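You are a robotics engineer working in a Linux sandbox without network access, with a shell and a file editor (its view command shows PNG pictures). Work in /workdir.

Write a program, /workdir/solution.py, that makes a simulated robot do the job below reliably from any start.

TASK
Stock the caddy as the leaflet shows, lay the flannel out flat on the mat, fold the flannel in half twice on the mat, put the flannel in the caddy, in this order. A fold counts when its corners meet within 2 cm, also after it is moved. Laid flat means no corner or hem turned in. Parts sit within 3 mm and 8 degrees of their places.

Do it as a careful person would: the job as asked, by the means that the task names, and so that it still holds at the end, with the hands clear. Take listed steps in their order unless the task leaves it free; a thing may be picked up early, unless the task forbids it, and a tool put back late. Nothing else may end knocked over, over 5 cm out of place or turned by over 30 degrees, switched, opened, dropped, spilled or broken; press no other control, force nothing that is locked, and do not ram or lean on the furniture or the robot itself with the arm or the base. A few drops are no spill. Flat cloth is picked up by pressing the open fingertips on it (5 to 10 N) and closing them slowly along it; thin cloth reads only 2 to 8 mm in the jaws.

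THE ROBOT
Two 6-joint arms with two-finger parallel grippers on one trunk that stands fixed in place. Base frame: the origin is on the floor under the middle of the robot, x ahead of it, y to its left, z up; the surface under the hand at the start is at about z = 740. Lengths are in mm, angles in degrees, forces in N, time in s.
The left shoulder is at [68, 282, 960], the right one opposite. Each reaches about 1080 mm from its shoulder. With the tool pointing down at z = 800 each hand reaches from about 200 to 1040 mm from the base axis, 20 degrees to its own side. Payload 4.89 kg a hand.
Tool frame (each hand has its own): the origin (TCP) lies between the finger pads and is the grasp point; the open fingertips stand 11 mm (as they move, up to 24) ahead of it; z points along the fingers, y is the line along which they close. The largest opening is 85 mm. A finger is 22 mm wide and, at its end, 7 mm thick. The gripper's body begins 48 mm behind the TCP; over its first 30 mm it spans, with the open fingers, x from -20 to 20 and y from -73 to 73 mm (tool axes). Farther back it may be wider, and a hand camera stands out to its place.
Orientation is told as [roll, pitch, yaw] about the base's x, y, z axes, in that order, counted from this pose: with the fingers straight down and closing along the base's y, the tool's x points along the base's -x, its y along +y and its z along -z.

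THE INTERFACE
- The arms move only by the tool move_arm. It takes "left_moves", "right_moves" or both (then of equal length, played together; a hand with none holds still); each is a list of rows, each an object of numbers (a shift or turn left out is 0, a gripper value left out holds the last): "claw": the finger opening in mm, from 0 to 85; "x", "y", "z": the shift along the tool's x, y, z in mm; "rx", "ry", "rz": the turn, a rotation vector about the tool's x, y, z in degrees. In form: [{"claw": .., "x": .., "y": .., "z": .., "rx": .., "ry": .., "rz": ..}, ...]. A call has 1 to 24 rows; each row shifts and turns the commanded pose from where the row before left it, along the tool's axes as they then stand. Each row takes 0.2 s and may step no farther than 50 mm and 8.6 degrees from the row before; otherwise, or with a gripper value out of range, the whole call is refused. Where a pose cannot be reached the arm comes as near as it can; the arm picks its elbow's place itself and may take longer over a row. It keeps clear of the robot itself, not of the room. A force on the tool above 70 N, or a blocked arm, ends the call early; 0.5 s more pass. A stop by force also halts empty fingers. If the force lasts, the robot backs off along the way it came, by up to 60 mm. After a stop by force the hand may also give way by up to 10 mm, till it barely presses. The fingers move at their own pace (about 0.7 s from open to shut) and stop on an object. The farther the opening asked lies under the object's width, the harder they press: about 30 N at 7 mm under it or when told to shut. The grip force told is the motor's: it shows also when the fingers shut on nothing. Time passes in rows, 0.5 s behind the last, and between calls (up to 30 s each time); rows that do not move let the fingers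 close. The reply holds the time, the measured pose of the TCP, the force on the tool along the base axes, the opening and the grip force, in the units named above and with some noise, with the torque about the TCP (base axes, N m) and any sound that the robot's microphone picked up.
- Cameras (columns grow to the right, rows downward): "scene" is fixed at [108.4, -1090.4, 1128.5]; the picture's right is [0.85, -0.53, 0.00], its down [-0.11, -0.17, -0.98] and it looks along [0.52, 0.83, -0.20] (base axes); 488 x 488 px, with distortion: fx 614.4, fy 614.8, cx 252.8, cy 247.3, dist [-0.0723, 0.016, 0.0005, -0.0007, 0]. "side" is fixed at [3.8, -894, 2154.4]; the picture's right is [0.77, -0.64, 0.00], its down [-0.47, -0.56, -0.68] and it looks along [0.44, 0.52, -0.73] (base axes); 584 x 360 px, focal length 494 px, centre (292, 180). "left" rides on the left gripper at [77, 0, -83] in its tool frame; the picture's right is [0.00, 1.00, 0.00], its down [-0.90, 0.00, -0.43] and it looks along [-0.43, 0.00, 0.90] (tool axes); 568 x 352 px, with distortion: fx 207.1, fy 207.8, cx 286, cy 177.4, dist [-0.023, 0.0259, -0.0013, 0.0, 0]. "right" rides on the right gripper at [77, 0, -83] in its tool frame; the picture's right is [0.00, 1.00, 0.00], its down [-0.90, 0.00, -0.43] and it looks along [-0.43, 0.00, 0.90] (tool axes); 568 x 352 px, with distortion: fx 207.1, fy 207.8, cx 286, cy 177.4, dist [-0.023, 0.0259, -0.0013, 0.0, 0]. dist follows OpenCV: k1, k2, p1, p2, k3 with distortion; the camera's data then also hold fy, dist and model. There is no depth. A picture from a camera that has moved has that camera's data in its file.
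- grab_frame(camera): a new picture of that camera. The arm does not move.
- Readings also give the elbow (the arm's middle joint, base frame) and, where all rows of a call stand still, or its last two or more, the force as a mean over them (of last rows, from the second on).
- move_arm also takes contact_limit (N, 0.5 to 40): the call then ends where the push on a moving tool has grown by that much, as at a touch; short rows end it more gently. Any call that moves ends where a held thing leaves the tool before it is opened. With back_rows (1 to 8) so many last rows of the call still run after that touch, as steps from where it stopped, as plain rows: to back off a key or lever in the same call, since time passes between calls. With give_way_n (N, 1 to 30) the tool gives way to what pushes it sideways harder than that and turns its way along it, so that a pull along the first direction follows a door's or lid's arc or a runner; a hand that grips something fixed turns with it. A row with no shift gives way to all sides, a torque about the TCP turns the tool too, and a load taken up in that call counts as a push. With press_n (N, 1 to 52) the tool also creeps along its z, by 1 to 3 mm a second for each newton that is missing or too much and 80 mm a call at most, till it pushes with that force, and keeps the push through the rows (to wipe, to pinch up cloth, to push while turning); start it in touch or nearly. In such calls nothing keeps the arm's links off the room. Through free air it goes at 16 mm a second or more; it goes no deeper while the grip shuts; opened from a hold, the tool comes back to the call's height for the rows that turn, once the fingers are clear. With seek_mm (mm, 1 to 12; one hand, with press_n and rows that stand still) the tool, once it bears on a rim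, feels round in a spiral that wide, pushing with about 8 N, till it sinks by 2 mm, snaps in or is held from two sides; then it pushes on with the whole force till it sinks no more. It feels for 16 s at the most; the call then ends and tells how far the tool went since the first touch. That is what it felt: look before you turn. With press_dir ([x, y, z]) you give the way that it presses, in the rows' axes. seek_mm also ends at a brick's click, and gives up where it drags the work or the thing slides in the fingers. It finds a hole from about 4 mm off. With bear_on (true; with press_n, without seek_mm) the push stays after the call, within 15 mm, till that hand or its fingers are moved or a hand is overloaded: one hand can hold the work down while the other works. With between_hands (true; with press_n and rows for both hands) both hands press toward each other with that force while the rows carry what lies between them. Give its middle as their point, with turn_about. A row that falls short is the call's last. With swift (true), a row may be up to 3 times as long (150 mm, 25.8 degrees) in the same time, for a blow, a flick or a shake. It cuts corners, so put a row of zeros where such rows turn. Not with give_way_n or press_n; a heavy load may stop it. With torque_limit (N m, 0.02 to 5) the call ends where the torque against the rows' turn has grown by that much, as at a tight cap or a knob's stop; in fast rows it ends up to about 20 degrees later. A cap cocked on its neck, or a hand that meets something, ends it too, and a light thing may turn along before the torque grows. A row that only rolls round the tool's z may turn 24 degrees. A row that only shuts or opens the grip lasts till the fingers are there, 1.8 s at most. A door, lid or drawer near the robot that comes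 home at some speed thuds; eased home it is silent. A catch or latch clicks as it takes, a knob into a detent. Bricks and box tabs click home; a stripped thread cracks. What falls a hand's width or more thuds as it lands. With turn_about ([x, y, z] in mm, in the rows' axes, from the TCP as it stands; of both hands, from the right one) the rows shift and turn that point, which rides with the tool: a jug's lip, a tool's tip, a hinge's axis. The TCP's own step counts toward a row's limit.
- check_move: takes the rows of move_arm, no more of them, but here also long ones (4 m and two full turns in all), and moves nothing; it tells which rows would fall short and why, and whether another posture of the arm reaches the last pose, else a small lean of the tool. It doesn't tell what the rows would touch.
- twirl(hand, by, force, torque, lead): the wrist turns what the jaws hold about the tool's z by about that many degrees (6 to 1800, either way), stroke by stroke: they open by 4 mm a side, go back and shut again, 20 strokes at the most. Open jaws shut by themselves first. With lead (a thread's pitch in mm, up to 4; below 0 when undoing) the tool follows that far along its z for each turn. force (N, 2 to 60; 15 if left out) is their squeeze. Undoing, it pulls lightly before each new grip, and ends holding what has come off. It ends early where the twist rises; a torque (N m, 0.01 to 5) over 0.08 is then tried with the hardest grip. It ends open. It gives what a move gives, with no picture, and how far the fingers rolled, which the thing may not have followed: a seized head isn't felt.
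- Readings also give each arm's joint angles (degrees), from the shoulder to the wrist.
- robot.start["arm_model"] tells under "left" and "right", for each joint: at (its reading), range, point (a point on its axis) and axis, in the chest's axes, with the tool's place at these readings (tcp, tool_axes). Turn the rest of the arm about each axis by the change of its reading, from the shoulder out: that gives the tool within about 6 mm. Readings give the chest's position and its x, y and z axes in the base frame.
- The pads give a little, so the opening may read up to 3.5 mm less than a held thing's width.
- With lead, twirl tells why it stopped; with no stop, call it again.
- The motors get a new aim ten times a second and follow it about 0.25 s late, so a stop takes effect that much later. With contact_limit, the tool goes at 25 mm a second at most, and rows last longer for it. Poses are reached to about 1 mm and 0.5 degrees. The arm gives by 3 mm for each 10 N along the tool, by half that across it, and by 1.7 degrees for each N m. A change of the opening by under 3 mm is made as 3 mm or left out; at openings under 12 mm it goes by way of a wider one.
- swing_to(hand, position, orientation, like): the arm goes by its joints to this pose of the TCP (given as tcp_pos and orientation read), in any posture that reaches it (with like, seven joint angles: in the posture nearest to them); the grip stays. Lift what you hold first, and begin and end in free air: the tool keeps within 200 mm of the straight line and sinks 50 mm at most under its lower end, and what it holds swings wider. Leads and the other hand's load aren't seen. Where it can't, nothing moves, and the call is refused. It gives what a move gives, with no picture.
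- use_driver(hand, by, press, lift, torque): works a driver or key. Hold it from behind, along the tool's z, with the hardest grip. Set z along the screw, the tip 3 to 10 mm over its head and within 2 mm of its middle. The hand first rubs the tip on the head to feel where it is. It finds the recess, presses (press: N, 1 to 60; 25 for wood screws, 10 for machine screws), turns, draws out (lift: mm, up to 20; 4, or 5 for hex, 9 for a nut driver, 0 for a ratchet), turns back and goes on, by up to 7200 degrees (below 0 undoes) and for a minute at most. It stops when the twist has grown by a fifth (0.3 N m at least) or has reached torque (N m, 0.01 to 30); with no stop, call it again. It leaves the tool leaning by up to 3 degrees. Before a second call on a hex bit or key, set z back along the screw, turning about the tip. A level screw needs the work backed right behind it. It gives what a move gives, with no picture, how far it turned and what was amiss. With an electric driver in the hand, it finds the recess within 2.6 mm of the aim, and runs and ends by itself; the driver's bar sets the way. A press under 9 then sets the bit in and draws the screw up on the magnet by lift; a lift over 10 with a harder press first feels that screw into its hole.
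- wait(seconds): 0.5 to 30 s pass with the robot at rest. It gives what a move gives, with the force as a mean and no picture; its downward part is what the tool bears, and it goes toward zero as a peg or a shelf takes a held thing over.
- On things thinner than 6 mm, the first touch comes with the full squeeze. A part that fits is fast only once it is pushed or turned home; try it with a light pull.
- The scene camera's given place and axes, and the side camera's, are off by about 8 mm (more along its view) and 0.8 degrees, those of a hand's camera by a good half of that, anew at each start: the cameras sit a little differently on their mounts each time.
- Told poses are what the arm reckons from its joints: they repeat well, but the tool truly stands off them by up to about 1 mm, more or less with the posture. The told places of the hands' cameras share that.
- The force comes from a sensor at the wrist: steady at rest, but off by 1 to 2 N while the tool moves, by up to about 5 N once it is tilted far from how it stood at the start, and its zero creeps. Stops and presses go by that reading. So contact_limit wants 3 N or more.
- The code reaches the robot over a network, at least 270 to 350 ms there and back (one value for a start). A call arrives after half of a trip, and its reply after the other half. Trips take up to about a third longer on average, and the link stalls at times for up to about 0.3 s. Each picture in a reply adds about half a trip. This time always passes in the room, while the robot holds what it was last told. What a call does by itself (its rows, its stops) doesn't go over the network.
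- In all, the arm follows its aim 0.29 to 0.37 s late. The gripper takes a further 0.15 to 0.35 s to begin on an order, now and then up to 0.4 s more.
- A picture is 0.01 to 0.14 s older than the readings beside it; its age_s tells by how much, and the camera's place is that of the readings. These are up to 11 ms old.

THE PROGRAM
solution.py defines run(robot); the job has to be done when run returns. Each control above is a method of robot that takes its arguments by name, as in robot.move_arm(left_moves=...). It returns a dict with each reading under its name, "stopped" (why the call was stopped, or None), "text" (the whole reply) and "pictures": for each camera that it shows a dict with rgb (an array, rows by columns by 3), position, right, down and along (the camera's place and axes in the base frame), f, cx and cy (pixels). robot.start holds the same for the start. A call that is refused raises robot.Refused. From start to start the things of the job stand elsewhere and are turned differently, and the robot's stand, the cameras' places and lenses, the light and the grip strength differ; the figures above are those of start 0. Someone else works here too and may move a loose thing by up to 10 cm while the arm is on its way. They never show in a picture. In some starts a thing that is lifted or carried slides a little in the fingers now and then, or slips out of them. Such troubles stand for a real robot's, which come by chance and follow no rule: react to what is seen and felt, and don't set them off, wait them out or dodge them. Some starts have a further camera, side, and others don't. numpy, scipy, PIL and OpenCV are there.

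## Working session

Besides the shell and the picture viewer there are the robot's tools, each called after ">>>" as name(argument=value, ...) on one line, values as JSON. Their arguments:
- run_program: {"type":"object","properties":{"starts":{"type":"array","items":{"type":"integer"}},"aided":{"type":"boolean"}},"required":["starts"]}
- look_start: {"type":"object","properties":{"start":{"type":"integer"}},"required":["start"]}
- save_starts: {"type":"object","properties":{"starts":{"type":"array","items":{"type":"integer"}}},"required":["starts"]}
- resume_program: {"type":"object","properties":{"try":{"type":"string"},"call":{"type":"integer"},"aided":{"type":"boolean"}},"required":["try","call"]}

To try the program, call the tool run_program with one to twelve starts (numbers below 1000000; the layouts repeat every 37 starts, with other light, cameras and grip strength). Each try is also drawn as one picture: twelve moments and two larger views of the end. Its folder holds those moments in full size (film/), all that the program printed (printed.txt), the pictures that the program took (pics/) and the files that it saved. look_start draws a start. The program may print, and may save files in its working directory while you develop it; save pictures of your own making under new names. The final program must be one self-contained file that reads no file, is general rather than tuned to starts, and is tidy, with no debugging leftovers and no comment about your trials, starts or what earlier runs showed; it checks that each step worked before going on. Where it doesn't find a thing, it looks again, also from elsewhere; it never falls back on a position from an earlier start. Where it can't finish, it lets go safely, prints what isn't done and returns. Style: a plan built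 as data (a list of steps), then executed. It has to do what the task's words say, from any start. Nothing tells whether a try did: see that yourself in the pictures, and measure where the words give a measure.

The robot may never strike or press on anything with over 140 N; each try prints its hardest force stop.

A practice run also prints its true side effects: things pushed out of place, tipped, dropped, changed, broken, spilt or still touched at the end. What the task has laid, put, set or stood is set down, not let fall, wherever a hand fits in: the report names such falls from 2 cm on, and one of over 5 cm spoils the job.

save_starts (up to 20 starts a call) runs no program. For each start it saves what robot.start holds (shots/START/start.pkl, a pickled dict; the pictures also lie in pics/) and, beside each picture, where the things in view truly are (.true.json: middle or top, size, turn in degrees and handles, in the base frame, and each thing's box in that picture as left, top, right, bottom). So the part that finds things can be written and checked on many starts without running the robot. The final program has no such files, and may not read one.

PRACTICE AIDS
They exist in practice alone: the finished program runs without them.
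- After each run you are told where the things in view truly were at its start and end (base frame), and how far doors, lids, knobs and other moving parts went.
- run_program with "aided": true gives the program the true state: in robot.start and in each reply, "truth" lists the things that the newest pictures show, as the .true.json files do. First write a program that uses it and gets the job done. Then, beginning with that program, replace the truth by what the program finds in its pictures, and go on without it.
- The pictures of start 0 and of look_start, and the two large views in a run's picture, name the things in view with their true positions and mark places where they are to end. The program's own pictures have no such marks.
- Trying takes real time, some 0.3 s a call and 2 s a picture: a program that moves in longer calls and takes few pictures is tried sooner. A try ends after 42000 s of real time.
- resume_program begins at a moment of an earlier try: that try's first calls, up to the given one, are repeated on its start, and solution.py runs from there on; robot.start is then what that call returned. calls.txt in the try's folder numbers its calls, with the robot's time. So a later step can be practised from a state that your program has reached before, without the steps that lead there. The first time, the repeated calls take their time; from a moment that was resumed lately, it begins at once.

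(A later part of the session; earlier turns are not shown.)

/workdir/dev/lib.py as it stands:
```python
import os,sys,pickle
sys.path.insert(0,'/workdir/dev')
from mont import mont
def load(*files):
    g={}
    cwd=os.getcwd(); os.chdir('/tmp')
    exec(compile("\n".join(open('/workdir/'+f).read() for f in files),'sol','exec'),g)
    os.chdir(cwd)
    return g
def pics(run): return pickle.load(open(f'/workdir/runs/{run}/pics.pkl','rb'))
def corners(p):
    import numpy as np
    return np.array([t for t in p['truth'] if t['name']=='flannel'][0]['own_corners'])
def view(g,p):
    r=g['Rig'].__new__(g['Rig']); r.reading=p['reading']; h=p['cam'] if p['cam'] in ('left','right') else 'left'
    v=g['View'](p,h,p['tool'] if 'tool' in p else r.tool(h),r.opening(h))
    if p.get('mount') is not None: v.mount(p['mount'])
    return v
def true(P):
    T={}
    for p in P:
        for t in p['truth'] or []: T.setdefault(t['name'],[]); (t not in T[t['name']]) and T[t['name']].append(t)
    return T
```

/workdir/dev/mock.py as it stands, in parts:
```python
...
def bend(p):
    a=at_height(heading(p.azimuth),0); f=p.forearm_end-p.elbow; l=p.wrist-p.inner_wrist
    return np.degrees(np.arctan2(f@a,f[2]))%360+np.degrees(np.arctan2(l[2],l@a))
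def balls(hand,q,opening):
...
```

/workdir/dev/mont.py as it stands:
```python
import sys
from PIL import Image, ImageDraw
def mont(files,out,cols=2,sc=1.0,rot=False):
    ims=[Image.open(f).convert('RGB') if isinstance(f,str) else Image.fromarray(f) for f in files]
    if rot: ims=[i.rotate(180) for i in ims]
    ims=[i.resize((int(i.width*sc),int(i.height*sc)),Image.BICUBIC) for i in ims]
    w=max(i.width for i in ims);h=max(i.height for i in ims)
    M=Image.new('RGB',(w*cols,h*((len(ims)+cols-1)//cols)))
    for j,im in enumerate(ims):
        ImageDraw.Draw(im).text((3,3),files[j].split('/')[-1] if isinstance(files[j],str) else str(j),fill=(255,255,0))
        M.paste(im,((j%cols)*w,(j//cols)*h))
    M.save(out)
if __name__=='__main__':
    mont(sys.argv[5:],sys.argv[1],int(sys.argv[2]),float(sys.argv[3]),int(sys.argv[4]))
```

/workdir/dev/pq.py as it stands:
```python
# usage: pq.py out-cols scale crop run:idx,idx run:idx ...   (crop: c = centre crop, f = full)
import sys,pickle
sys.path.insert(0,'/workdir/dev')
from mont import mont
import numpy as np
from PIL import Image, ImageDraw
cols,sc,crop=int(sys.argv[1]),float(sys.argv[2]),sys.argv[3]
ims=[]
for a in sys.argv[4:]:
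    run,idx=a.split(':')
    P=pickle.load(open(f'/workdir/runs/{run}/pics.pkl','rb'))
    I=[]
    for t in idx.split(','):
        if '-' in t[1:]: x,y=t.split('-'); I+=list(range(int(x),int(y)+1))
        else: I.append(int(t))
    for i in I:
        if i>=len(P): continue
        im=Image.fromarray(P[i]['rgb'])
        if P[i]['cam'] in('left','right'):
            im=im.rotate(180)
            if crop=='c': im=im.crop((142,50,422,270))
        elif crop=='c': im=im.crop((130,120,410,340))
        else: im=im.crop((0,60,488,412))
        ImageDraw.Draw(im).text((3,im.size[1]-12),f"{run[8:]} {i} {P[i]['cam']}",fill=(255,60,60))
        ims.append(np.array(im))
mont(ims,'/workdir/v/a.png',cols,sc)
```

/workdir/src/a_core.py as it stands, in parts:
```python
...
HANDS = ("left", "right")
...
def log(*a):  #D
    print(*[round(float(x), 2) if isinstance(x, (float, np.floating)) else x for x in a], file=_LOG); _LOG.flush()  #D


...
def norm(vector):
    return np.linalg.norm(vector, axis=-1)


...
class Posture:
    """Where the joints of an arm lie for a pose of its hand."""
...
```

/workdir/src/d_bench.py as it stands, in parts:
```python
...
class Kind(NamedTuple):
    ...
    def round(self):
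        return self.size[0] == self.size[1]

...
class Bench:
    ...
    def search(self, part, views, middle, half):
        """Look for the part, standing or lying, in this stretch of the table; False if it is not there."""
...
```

View /workdir/v/a.png

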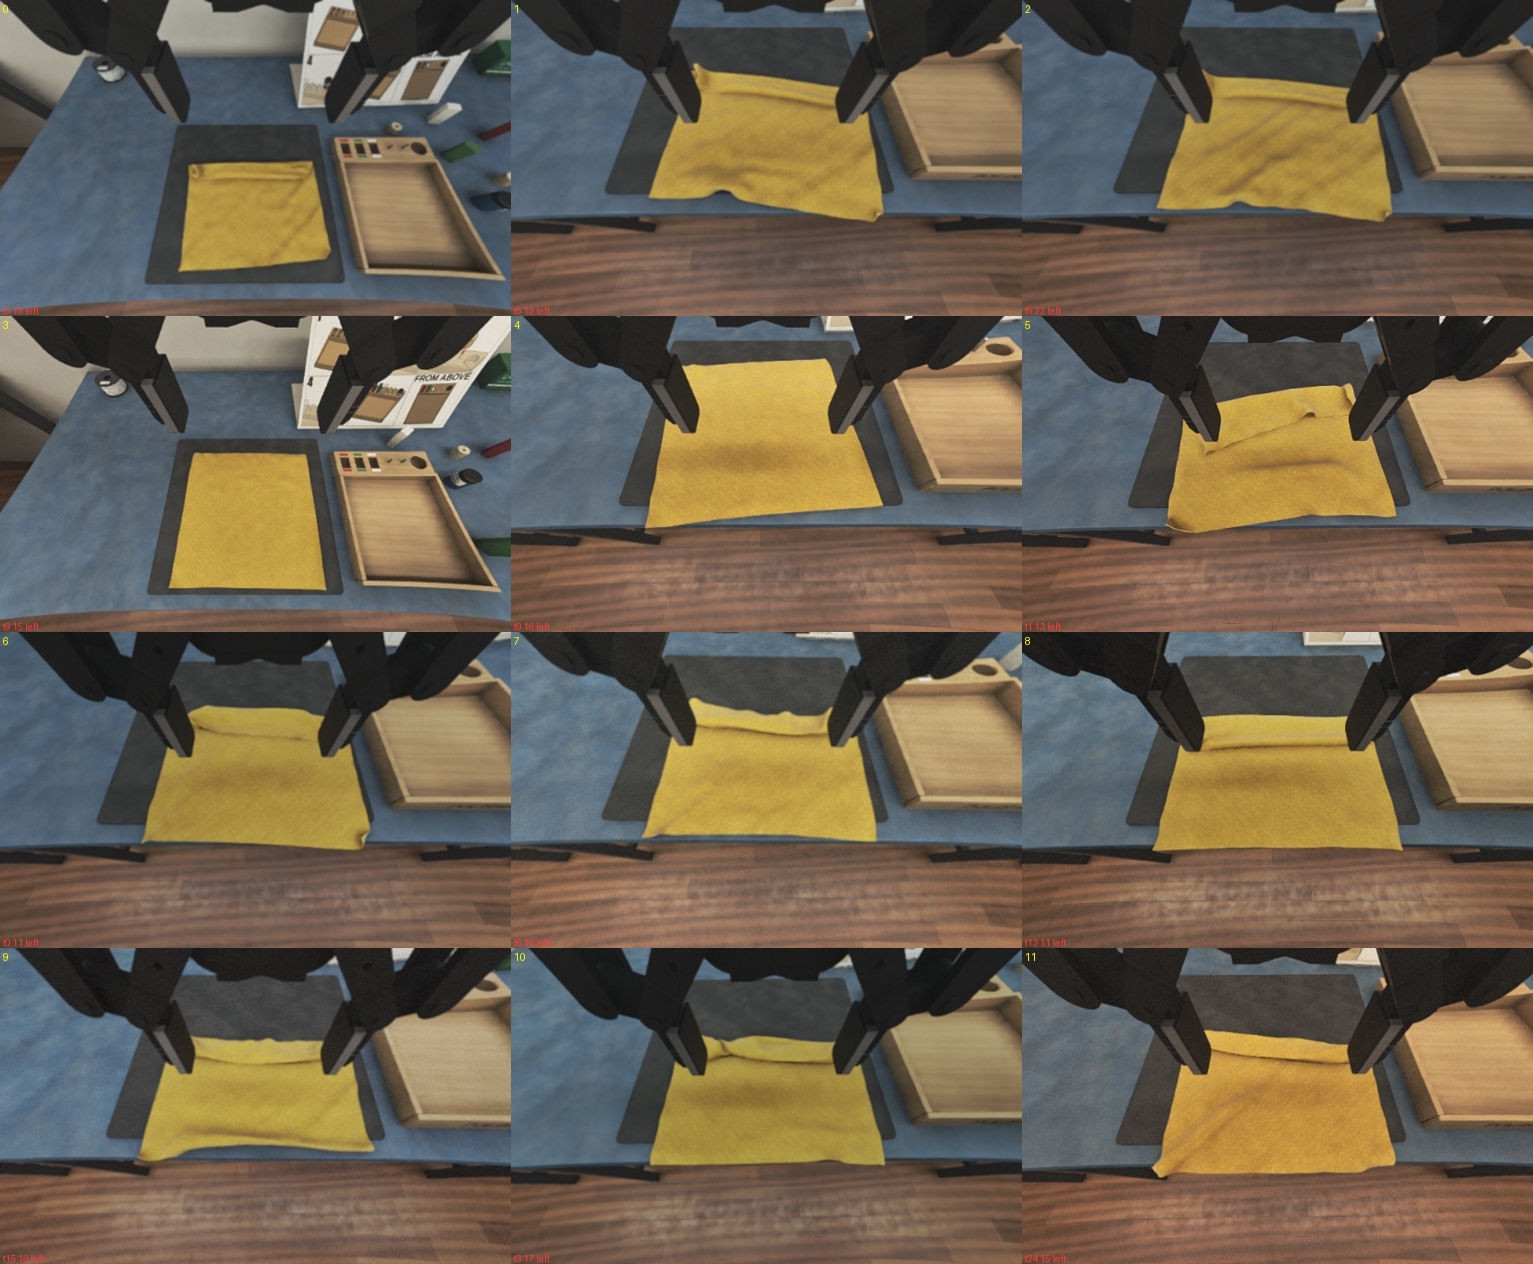

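```bash
cd /workdir/dev; cat > t52.py <<'E'
import re,sys,glob,numpy as np
for f in sorted(glob.glob('/workdir/runs/04[01]_*/log.txt')):
    L=open(f).read().split('\n'); last=None; out=[]
    def hands(l): return {m[0]:(np.array(m[1].split(),float),np.array(m[2].split(),float)) for m in re.findall(r'([LR]) \[([^\]]*)\] F\[([^\]]*)\]',l)}
    def corners(l): return np.array(eval(l[l.index('[['):l.index(']]')+2]),float)
    for i,l in enumerate(L):
        if l.startswith('   pic') and '[[' in l: last=corners(l)
        if "'press_n': 3.0" in l:
            nxt=next((k for k in L[i:] if k.startswith('   pic') and '[[' in k),None)
            a,b=hands(L[i-1]),hands(l); c=corners(nxt)
            for h in b:
                if h not in a: continue
                way=(b[h][0]-a[h][0])[:2]; k=np.linalg.norm(last[:,:2]-a[h][0][:2],axis=1).argmin()
                got=(c[k]-last[k])[:2]@way/np.linalg.norm(way)
                if np.linalg.norm(way)>20: out.append('%s%s %d/%d z%.1f F%.1f/%.1f'%(h,'a' if abs(way[1])>abs(way[0]) else '',got,np.linalg.norm(way),b[h][0][2]-766.3,np.linalg.norm((b[h][1]-a[h][1])[:2]),b[h][1][2]-a[h][1][2]))
    print(f[14:-8],' | '.join(out))
E
python t52.py; cat > t53.py <<'E'
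from mock import *
import re
for s in (0,6,14,18):
    L=open(f'/workdir/runs/041_start{s}/log.txt').read().split('\n')
    i=next(i for i,l in enumerate(L) if 'robot\'s body' in l)
    q=np.array(re.search(r'L \[([^\]]*)\]',L[i-1])[1].split(),float); p=Posture('left',q)
    print(s,q,'wrist',p.wrist,'inner',p.inner_wrist,'end',p.forearm_end,'elbow',p.elbow,round(p.spare),round(bend(p)))
for r in ('040_start8','041_start9'):
  for l in open(f'/workdir/runs/{r}/log.txt'):
    m=re.search(r'L \[([^\]]*)\]',l)
    if m:
        q=np.array(m[1].split(),float)
        if q[3]>53: 
            q[0]-=26; p=Posture('left',q); print(r,q,'inner',p.inner_wrist,'end',p.forearm_end,round(p.spare)); break
E
python t53.py
```

```text
040_start8 R 78/77 z1.0 F3.7/4.2 | L 68/76 z1.8 F2.9/3.4 | R 74/74 z1.1 F2.4/1.9 | L 82/83 z2.0 F2.9/2.2
041_start0 L 5/69 z0.8 F3.5/3.1 | R 79/90 z0.9 F2.0/2.0 | L 40/62 z0.9 F2.3/2.7 | L 6/22 z1.3 F1.1/1.5
041_start1 L 47/69 z3.4 F3.7/3.7 | R 25/58 z0.5 F2.5/2.9 | L 79/93 z0.8 F2.4/3.9 | R 15/32 z0.7 F3.0/3.1
041_start13 La 0/69 z0.9 F3.0/2.9 | R 88/103 z0.6 F2.7/3.2 | L 104/118 z1.0 F2.5/3.8 | La 2/70 z0.6 F3.5/4.6
041_start14 La 66/70 z1.8 F2.5/2.6 | R 54/74 z1.5 F1.8/2.6 | L 53/74 z1.6 F3.2/3.6 | R 8/20 z1.5 F2.0/2.2
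041_start15 La 1/69 z0.9 F3.1/3.1 | R 54/93 z0.1 F2.2/2.1 | L 73/87 z1.1 F2.8/1.6 | R 4/29 z0.2 F2.9/3.0 | La 60/70 z1.2 F3.1/3.3
041_start18 La 1/69 z1.2 F2.9/2.1 | R 65/82 z1.2 F2.2/2.5 | L 59/71 z0.9 F3.3/1.7
041_start24 La 60/69 z1.5 F3.6/2.7 | R 86/103 z1.0 F2.6/3.2 | L 49/58 z1.0 F3.0/4.5
041_start3 La 1/69 z1.4 F3.1/2.9 | La 1/69 z1.1 F2.8/2.7 | R 67/81 z1.1 F2.0/2.4 | L 65/83 z0.9 F2.6/3.3
041_start5 La 1/69 z1.3 F3.5/1.2 | R 80/93 z0.9 F1.9/2.8 | L 27/67 z1.1 F1.4/2.1 | L 6/38 z1.2 F3.0/3.1 | L 5/30 z1.1 F4.0/3.3 | L 1/25 z1.2 F3.4/3.3 | L 0/28 z1.3 F1.1/0.9 | L 2/24 z1.0 F1.8/3.3 | L 0/21 z1.4 F2.2/2.3 | L 0/20 z1.1 F1.7/2.4
041_start6 La 67/69 z0.6 F3.5/3.7 | R 69/91 z1.0 F1.9/2.7 | L 39/63 z0.7 F3.1/4.5 | L 21/25 z0.9 F2.9/3.9
041_start8 L 4/69 z2.0 F1.7/0.8 | R 73/75 z0.8 F4.4/3.5 | L 70/72 z1.8 F2.6/2.4 | R 54/54 z1.0 F3.5/4.3 | L 52/53 z1.7 F2.6/3.7
041_start9 La 56/69 z1.3 F3.1/3.3 | R 59/61 z0.3 F3.4/3.7 | L 71/86 z1.3 F2.6/2.6 | R 11/56 z0.6 F1.6/0.6 | L 42/59 z1.0 F2.5/2.3
0 [522.1 403.7 780.3  53.3  -1.5 -91.8] wrist [328.1 409.2 924.9] inner [270.6 379.  848.8] end [208.4 497.7 848.8] elbow [ 375.   585.  1192.7] 1 258
6 [524.9 466.6 781.1  52.1   1.  -88.9] wrist [334.  462.9 929.7] inner [278.9 420.2 858. ] end [196.8 526.1 858. ] elbow [ 330.7  630.  1211.4] 1 251
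14 [526.7 522.9 782.8  52.2   0.4 -89.8] wrist [335.5 521.4 931.1] inner [284.7 466.2 865. ] end [186.1 557.  865. ] elbow [ 282.   661.1 1230.6] 9 243
18 [521.5 375.7 767.5  54.   -0.8 -91. ] wrist [325.7 378.6 909.7] inner [268.2 356.5 831. ] end [220.1 481.6 831. ] elbow [ 405.4  552.8 1169. ] 15 262
040_start8 [569.9 529.  761.6  54.   -1.  -90.8] inner [322.3 483.6 833.7] end [230.2 581.  833.7] 66Traceback (most recent call last):
  File "/workdir/dev/t53.py", line 13, in <module>
    if q[3]>53:
       ~^^^
IndexError: index 3 is out of bounds for axis 0 with size 2
```

```bash
cd /workdir; for s in 3 13 24; do echo "== $s"; grep -B7 -A3 "^HOLDS faces" runs/041_start$s/log.txt | cut -c1-250; done; echo; grep -v "^   t " runs/041_start8/log.txt | sed -n '/^FLAT/,$p' | cut -c1-150 | grep -v ASTRAY
```

```text
== 3
   t 304.6 w 8 n 1   R [596.5  51.2 809.2  -0.2   0.   -0.4] F[-0.5  0.3  0.1] o0.0 g33.5
   t 306.8 w 4 n 6   L [605.4 189.3 912.    0.    0.2  -0.3] F[ 0.2 -0.2 -0.3] o85.2 g0.1 R [ 600.1 -119.3  949.5   -0.2   -0.3   20.2] F[ 0.2  0.2 -0.5] o0.0 g34.0
   pic 19 left [[793, 332, 761], [562, 346, 737], [555, 35, 739], [759, 55, 750]] 770.0 0.67
ENDS [-38.2  26.1] [-36.2 336.1]
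   t 310.9 w 6 n 13   L [603.5 286.6 892.4  18.3  -0.2 -65.2] F[ 0.1 -0.9  0.7] o44.0 g0.1 R [599.5   0.  901.5  14.9  29.3 -53.1] F[-0.3  0.4 -1.4] o44.4 g0.1
   t 314.4 w 8 n 13   L [547.3 323.9 762.8  53.9  -0.5 -90.5] F[ 0.2 -1.   2.2] o44.0 g0.0 R [544.1  45.5 760.7  44.1  44.7 -69.4] F[-1.2  0.9 -2.2] o44.4 g0.1
   t 316.6 w 16 n 2   L [547.3 323.9 762.9  53.9  -0.5 -90.5] F[ 0.3 -1.   2.2] o0.0 g33.0 R [544.1  45.4 760.8  44.1  44.7 -69.4] F[-1.3  1.4 -2.3] o1.6 g41.8
HOLDS faces 0.0 1.6
   t 317.9 w 15 n 1   L [554.7 324.3 800.6  52.3  -0.4 -90.4] F[ 0.8 -0.6  1.8] o0.0 g32.7 R [552.7  45.7 799.3  42.5  44.3 -70.3] F[-1.1  1.3 -2.2] o1.6 g41.7
LOST
MISHAP spread:1583 < fling:1549 < take_by_faces:1447 < carry:1287
== 13
   t 273.7 w 8 n 1   L [647.2 385.1 809.6  -0.1   0.   -0.1] F[-0.5 -0.1 -0.7] o0.0 g19.2
   t 275.8 w 4 n 5   L [653.5 249.7 911.2  -0.1  -0.1   0. ] F[-0.7  0.2 -0.2] o84.9 g0.1 R [ 601.3 -120.5  948.8   -0.5    0.    20. ] F[ 0.1 -0.1  0.1] o49.7 g0.0
   pic 18 left [[603, 97, 739], [608, 403, 746], [764, 403, 746], [775, 92, 748]] 765.0 0.68
ENDS [-36.6  38. ] [-35.6 345. ]
   t 280.0 w 6 n 13   L [652.9 345.1 892.3  18.1  -0.2 -65.5] F[-1.  -0.1  0.3] o43.9 g0.1 R [637.1  44.2 903.1  14.7  29.8 -52.9] F[ 0.7 -0.5 -0.5] o43.7 g0.0
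   t 283.6 w 4 n 13   L [596.7 382.6 763.5  54.   -0.5 -90.7] F[-2.8  1.9  1.7] o43.9 g0.0 R [594.3 106.5 762.   43.4  45.6 -69.2] F[ 0.1 -0.8  0.6] o43.7 g0.0
   t 286.0 w 7 n 2   L [596.9 382.5 763.4  54.   -0.5 -90.7] F[-3.2  1.8  1.7] o2.1 g23.4 R [594.2 106.7 762.   43.4  45.6 -69.2] F[ 0.2 -0.5  0.7] o0.0 g19.2
HOLDS faces 2.1 0.0
   t 287.4 w 9 n 1   L [604.5 382.3 801.2  51.8  -0.7 -90.5] F[-3.   1.6  0.8] o2.1 g23.6 R [602.6 106.8 800.4  42.2  45.1 -69.9] F[ 0.3 -0.6  0.3] o0.0 g19.1
LOST
MISHAP spread:1583 < fling:1549 < take_by_faces:1447 < carry:1287
== 24
   t 272.6 w 10 n 1   R [647.5 198.3 809.8  -0.4   0.2  -0.2] F[-0.8 -0.6  0. ] o0.0 g15.6
   t 275.6 w 6 n 9   L [654.5 333.1 911.7  -0.1   0.1   0.3] F[ 0.  -0.2 -0.2] o85.1 g0.0 R [ 598.1 -120.6  947.8   -0.3    0.2   20. ] F[-0.6 -0.3  0.6] o0.0 g15.7
   pic 17 left [[607, 488, 738], [617, 188, 720], [794, 184, 756], [849, 476, 762]] 775.0 0.67
ENDS [-38.5  26.3] [-38.  330.3]
   t 279.9 w 5 n 13   L [651.6 428.4 891.7  17.9  -0.4 -65.3] F[-0.8  0.2 -0.1] o44.5 g0.2 R [635.6 105.5 900.8  14.8  29.5 -53.1] F[-0.5 -2.3 -2.5] o43.5 g0.1
   t 283.6 w 5 n 13   L [595.9 465.  761.6  53.7  -0.4 -90.3] F[-2.4  3.1 -0.7] o44.5 g0.1 R [594.2 193.7 760.3  43.6  45.3 -69.1] F[ 0.1 -3.2 -4.5] o43.5 g0.0
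   t 286.0 w 9 n 2   L [595.9 465.  761.7  53.7  -0.4 -90.3] F[-3.   3.1 -0.4] o1.9 g20.0 R [594.1 193.6 760.5  43.6  45.3 -69.1] F[ 0.2 -3.2 -4.7] o0.0 g16.3
HOLDS faces 1.9 0.0
   t 287.3 w 8 n 1   L [604.1 465.6 799.8  51.7  -0.6 -90.3] F[-2.3  2.9 -0.9] o1.9 g19.5 R [602.2 193.8 798.7  42.2  45.3 -70.1] F[ 1.5 -3.1 -4.5] o0.0 g16.3
LOST
MISHAP spread:1583 < fling:1549 < take_by_faces:1447 < carry:1287

FLAT? 1.04 [318.1 313.6 318.2 316.9] 8.44 [2.8 8.4 2.5 0.5]
   pic 19 left [[913, 241, 743], [909, 553, 751], [597, 557, 741], [600, 244, 744]] 752.0 0.99
ENDS [-46.5  36.3] [-48.5 349.3]
HOLDS faces 1.6 1.6
   pic 20 scene [[599, 255, 726], [905, 248, 752], [914, 319, 813], [602, 319, 813]] 813.0 0.54
   pic 21 right [[599, 255, 726], [905, 248, 752], [914, 319, 813], [602, 319, 814]] 814.0 0.54
   pic 22 left [[599, 255, 726], [905, 248, 752], [914, 319, 813], [602, 319, 814]] 814.0 0.54
LOWER [-59.5  47. ] [262.5  38. ] [np.float64(8.5), np.float64(1.0)]
   pic 23 scene [[611, 252, 737], [922, 249, 750], [931, 318, 814], [618, 318, 816]] 816.0 0.55
   pic 24 right [[611, 252, 737], [922, 249, 750], [931, 318, 814], [618, 318, 816]] 816.0 0.55
   pic 25 left [[611, 252, 737], [922, 249, 750], [931, 318, 814], [618, 318, 816]] 816.0 0.55
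LOWER [-35.5  43. ] [280.5  40. ] [np.float64(5.8), np.float64(0.0)]
   pic 26 scene [[605, 255, 733], [915, 249, 746], [923, 318, 814], [611, 318, 816]] 816.0 0.55
   pic 27 right [[605, 255, 733], [915, 249, 746], [923, 318, 814], [611, 318, 816]] 816.0 0.55
   pic 28 left [[605, 255, 733], [915, 249, 746], [923, 318, 814], [611, 318, 816]] 816.0 0.55
LOWER [-45.5  46. ] [274.5  41. ] [np.float64(6.4), np.float64(1.4)]
   pic 29 left [[605, 255, 734], [915, 248, 745], [916, 250, 762], [604, 254, 763]] 763.0 0.51
   pic 30 right [[605, 256, 734], [915, 248, 745], [916, 250, 762], [604, 254, 763]] 763.0 0.51
OVERVIEW
   pic 31 left [[608, 254, 730], [915, 230, 744], [915, 230, 749], [603, 253, 740]] 753.0 0.51
FOLDED [317.7 161.1 321.6 156.9] [[-42.0, 49.0], [274.0, 22.0], [283.0, 183.0], [-38.0, 206.0]]
   pic 32 left [[608, 254, 730], [915, 230, 744], [915, 230, 749], [603, 253, 740]] 753.0 0.51
ENDS [-42.1  44.6] [-37.1 200.6]
HOLDS faces 2.1 1.6
   pic 33 scene [[733, 256, 841], [821, 235, 744], [823, 235, 748], [740, 254, 846]] 848.0 0.27
   pic 34 right [[732, 256, 842], [821, 235, 744], [823, 235, 748], [740, 254, 847]] 848.0 0.27
   pic 35 left [[732, 256, 842], [821, 235, 744], [823, 235, 748], [740, 254, 847]] 848.0 0.27
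LOWER [183.   45.5] [191.  187.6] [np.float64(2.2), np.float64(6.0)]
   pic 36 left [[813, 258, 765], [821, 235, 743], [823, 234, 745], [822, 255, 770]] 770.0 0.25
   pic 37 right [[813, 258, 765], [821, 235, 743], [823, 234, 745], [821, 255, 770]] 770.0 0.25
SHORT fell short
MISHAP run:1708 < fold_again:1641 < release_hem:1454 < go:1280

   pic 38 scene [[837, 258, 762], [821, 235, 743], [823, 234, 746], [846, 253, 757]] 762.0 0.27
```

```bash
cd /workdir/dev; python pq.py 3 0.9 f 041_start8:27,28,29,30,31,32,33,34,35,36,37,38; grep -A8 "^LOWER \[-45.5" ../runs/041_start8/log.txt | cut -c1-200
```

```text
LOWER [-45.5  46. ] [274.5  41. ] [np.float64(6.4), np.float64(1.4)]
   t 381.9 w 10 n 7   L [889.  246.  772.3  27.3  24.7  -7.2] F[-0.4  0.1 -1.3] o1.6 g41.9 R [614.1 248.6 773.3  41.9  21.6 -10.7] F[-0.5 -0.2 -1.2] o1.6 g41.8
   pic 29 left [[605, 255, 734], [915, 248, 745], [916, 250, 762], [604, 254, 763]] 763.0 0.51
   pic 30 right [[605, 256, 734], [915, 248, 745], [916, 250, 762], [604, 254, 763]] 763.0 0.51
   t 384.9 w 9 n 1   L [889.1 246.2 773.2  27.3  24.8  -7.2] F[0.2 1.2 0. ] o14.5 g0.1 R [614.  248.7 773.5  41.9  21.6 -10.7] F[-0.7 -0.2 -1.2] o14.5 g0.1
   t 387.6 w 8 n 8   L [889.5 246.1 887.1  26.5  13.6  -4.4] F[-0.7  0.3 -1.6] o14.7 g0.1 R [613.9 249.9 888.1  40.3  12.3  -6.4] F[-1.6 -1.  -0.4] o14.5 g0.1
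   t 393.0 w 6 n 10   L [ 783.5  384.6 1102.7   -0.1    0.1    0.1] F[ 0.1  0.3 -0.5] o84.9 g0.0 R [ 601.  -120.6  948.8   -0.1    0.1   20.1] F[-0.3 -0.2  0.3] o14.5 g0.1
OVERVIEW
   pic 31 left [[608, 254, 730], [915, 230, 744], [915, 230, 749], [603, 253, 740]] 753.0 0.51
```

View /workdir/v/a.png

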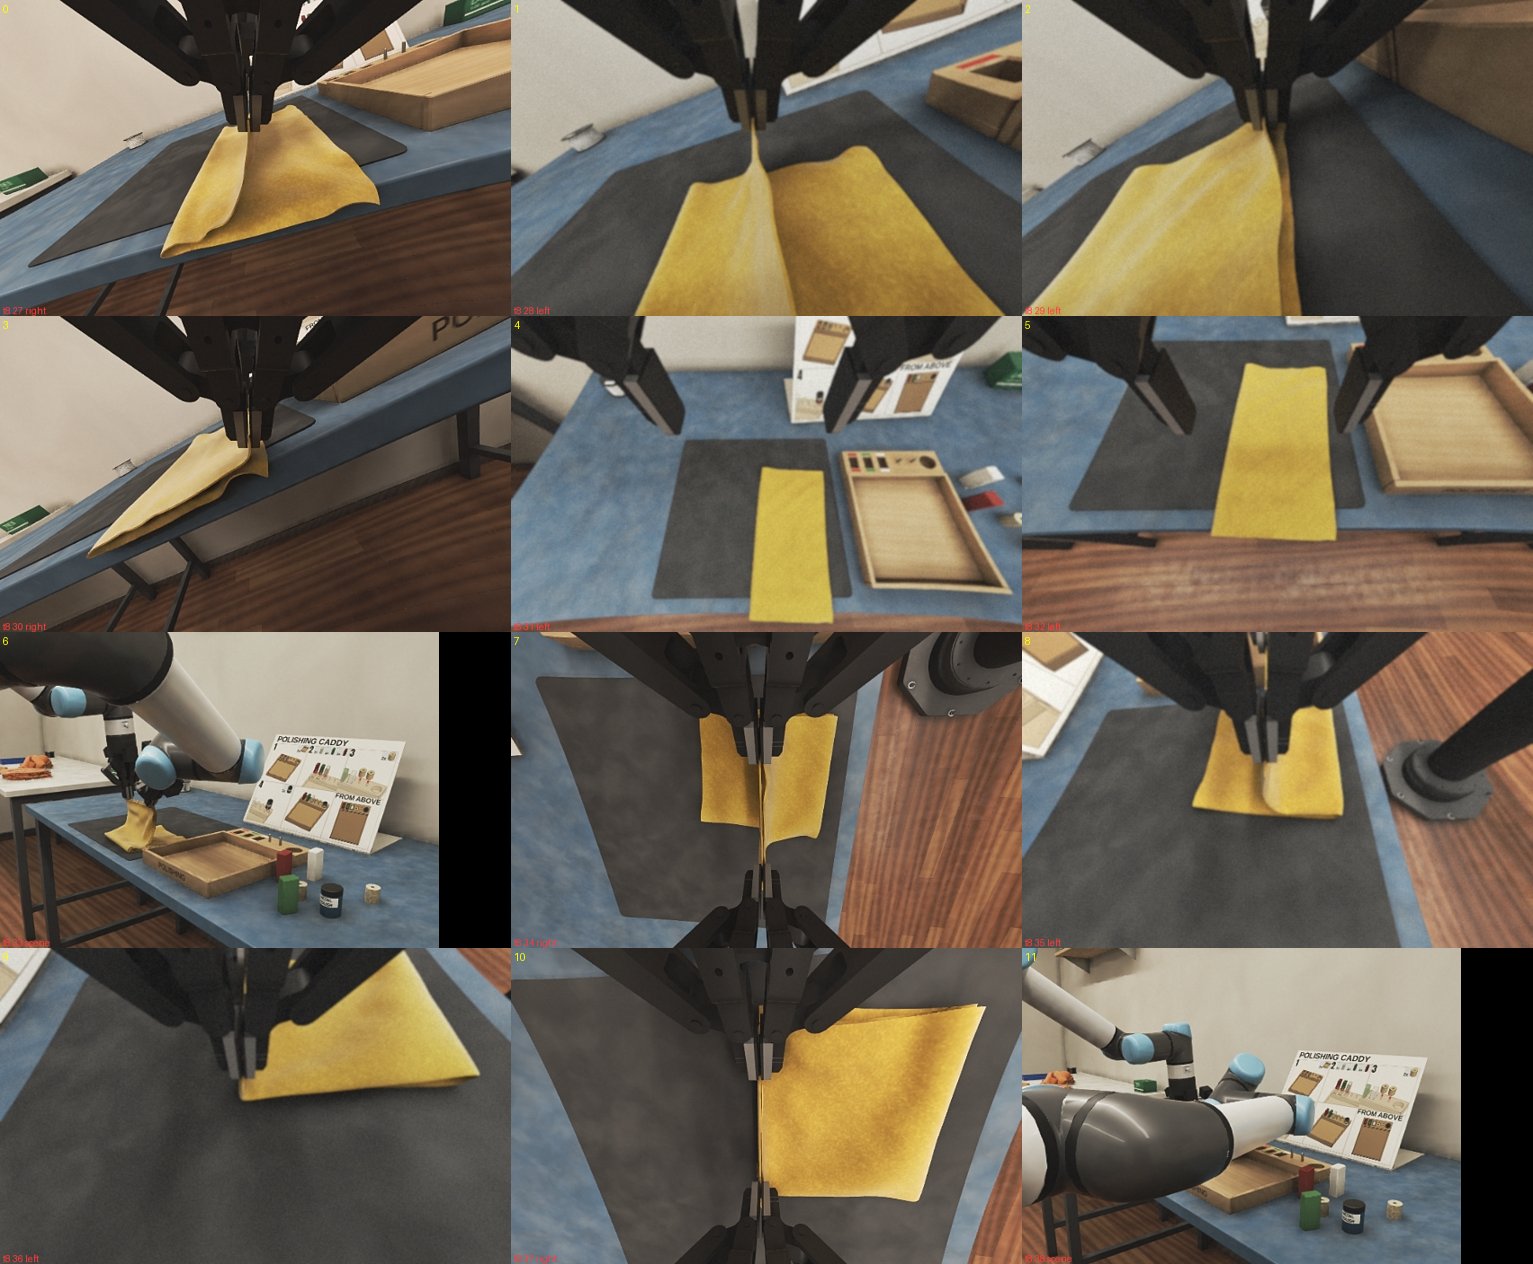

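```bash
cd /workdir/dev; cat > t54.py <<'E'
from mock import *
import re,glob
def gap(Q,o=(0,40)):
    a,b=(balls(h,Q[h],k) for h,k in zip(HANDS,o)); D=(norm(a[:,None,:3]-b[:,:3])-a[:,None,3]-b[:,3]); i,j=np.unravel_index(D.argmin(),D.shape); return round(D.min()),int(i),int(j)
for f in sorted(glob.glob('/workdir/runs/0[34]*/log.txt')):
    Q={}; L=open(f).read().split('\n'); best=(999,); seen=0
    for i,l in enumerate(L):
        if l.startswith('   t '):
            for h,v in re.findall(r'([LR]) \[([^\]]*)\] F',l): Q['left' if h=='L' else 'right']=np.array(v.split(),float)
            if len(Q)==2:
                met='other arm' in L[i+1]
                if met and not seen: print(f[14:-8],'MET',gap(Q),Q['left'],Q['right'],L[i+1][-60:]); seen=1
                elif not met and f[14:17]>='038': best=min(best,gap(Q))
    if best[0]<45: print(f[14:-8],'passed',best)
E
python t54.py; grep -B12 "SHORT fell" ../runs/041_start24/log.txt | head -16 | cut -c1-170;  grep -B6 "SHORT fell" ../runs/041_start8/log.txt | head -7 | cut -c1-170; grep -B2 -A1 "HOLDS right 0.0" ../runs/041_start5/log.txt | cut -c1-170;  grep "PINCH right" ../runs/041_start5/log.txt
```

```text
038_start0 passed (40, 47, 49)
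038_start15 passed (37, 36, 41)
038_start18 passed (44, 47, 49)
038_start3 passed (43, 46, 48)
038_start6 passed (32, 47, 49)
038_start8 passed (41, 14, 42)
040_start8 passed (41, 14, 42)
041_start1 passed (37, 59, 44)
041_start15 passed (44, 59, 44)
041_start24 MET (24, 14, 42) [ 946.7  496.8  789.8    0.3   -0.3 -135.2] [590.  317.7 827.7   1.1   1.1  41. ] ould meet the other arm; short by 15.0 mm and 0.0 degrees)']
041_start24 passed (-2, 35, 42)
041_start6 passed (42, 59, 44)
041_start8 MET (21, 14, 44) [ 945.6  548.1  786.7   -0.5   -0.1 -135.1] [604.3 356.6 905.1   8.1  10.6  52.1] ould meet the other arm; short by 16.0 mm and 1.0 degrees)']
041_start8 passed (22, 14, 44)
TAILPIC
   pic 20 right [[956, 507, 792], [799, 292, 744], [584, 321, 698], [838, 284, 743]] 798.0 0.42
TAIL [-51.4 142.6] 40.95 405.83
   t 339.0 w 22 n 6   R [602.2 307.4 843.7   1.5   1.2  41. ] F[-0.1 -0.4  1. ] o39.7 g0.1
   pic 21 right [[956, 507, 792], [799, 292, 744], [584, 321, 698], [838, 284, 743]] 798.0 0.42
PINCH right [-51.4 142.6] [-66.8 150.7] 40.95 0.0
   t 342.2 w 12 n 3   R [587.8 316.3 768.3   0.2   0.1  41. ] F[-0.1 -0.5  0.4] o39.7 g0.1
   t 345.4 w 15 n 7 {'press_n': 5.0, 'press_dir': [-0.0, -0.0, 1.0]}  R [587.9 316.  756.9   0.1   0.1  41. ] F[ 0.2 -0.5  0. ] o0.0 g16.5
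   t 346.6 w 6 n 1   R [587.9 316.4 760.9   0.2   0.1  41. ] F[ 0.5 -0.5  0.3] o0.0 g15.8
HOLDS right 0.0
   t 348.7 w 9 n 2   R [590.  317.7 827.7   1.1   1.1  41. ] F[-0.7 -0.3 -0.6] o44.2 g0.2
   ASTRAY right [ -0.7   0.2 -15.5  -0.4  -0.2   0.1] ['right hand out of reach, approached as far as the arm can: row 2 (row 2: the arm would meet the other arm; short b
SHORT fell short
MISHAP spread:1580 < open_up:1506 < take_diagonal:1498 < take:1335 < go:1280
   t 350.2 w 10 n 1   R [590.  317.6 827.6   1.1   1.1  41. ] F[-0.9 -0.1 -0.6] o49.9 g0.0
   t 351.4 w 7 n 19   R [590.  317.6 827.6   1.1   1.1  41. ] F[-0.7 -0.4 -0.4] o49.9 g0.0
   t 38.8 w 22 n 9   R [684.1 266.3 941.3   6.9   7.4  45. ] F[-0.5 -0.1 -0.5] o50.4 g0.1
TAILPIC
   pic 2 right [[580, 399, 737], [770, 355, 743], [950, 552, 777], [780, 356, 743]] 779.0 0.38
TAIL [-54.2 155.2] 53.18 402.15
   t 41.5 w 16 n 7   R [604.3 356.6 905.1   8.1  10.6  52.1] F[-0.3 -0.4 -0.7] o40.5 g0.0
   ASTRAY right [  8.5 -12.   59.9   0.9   1.   -1.2] ['right hand out of reach, approached as far as the arm can: row 5 (row 5: the arm would meet the other arm; short b
SHORT fell short
   t 82.9 w 16 n 7 {'press_n': 5.0, 'press_dir': [-0.0, -0.0, 1.0]}  R [541.2 240.8 761.4   0.2  -0.   26.2] F[-0.2  0.   0.9] o0.0 g15.9
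   t 84.0 w 6 n 1   R [541.3 240.8 765.1   0.2   0.1  26.2] F[-0.4 -0.4  0.2] o0.0 g15.9
HOLDS right 0.0
   t 85.9 w 10 n 2   R [545.6 241.8 842.9  -0.2  -0.1  26.2] F[-0.3  0.2  0.1] o44.0 g0.1
--
   t 91.3 w 17 n 7 {'press_n': 5.0, 'press_dir': [-0.0, -0.0, 1.0]}  R [543.2 241.8 759.9   0.2  -0.2  26.2] F[-0.2 -0.2  1.2] o0.0 g16.6
   t 92.4 w 7 n 1   R [543.1 241.4 764.1   0.2  -0.2  26.2] F[-0.4 -0.2  0. ] o0.0 g16.4
HOLDS right 0.0
   t 93.7 w 8 n 2   R [546.5 242.6 842.7   0.1   0.3  26.2] F[-0.1  0.   0.1] o48.1 g0.1
--
   t 98.8 w 17 n 7 {'press_n': 5.0, 'press_dir': [-0.0, -0.0, 1.0]}  R [545.8 248.4 759.5  -0.1   0.   26.2] F[-0.2  0.2  1.3] o0.0 g17.0
   t 99.9 w 8 n 1   R [545.5 248.5 763.9  -0.1   0.   26.2] F[-0.4  0.1 -0.1] o0.0 g17.0
HOLDS right 0.0
   t 101.8 w 13 n 2   R [548.7 250.4 841.7   0.1  -0.2  26.2] F[-0.5  0.1  1. ] o52.2 g0.0
PINCH right [-62.2 124.2] [-65.  126.7] 26.21 0.0
PINCH right [-62.2 124.2] [-67.4 126.9] 26.21 0.0
PINCH right [-62.2 124.2] [-68.7 131.7] 26.21 0.0
PINCH right [-30.3  80.3] [-27.7  81.5] 48.25 0.0
```

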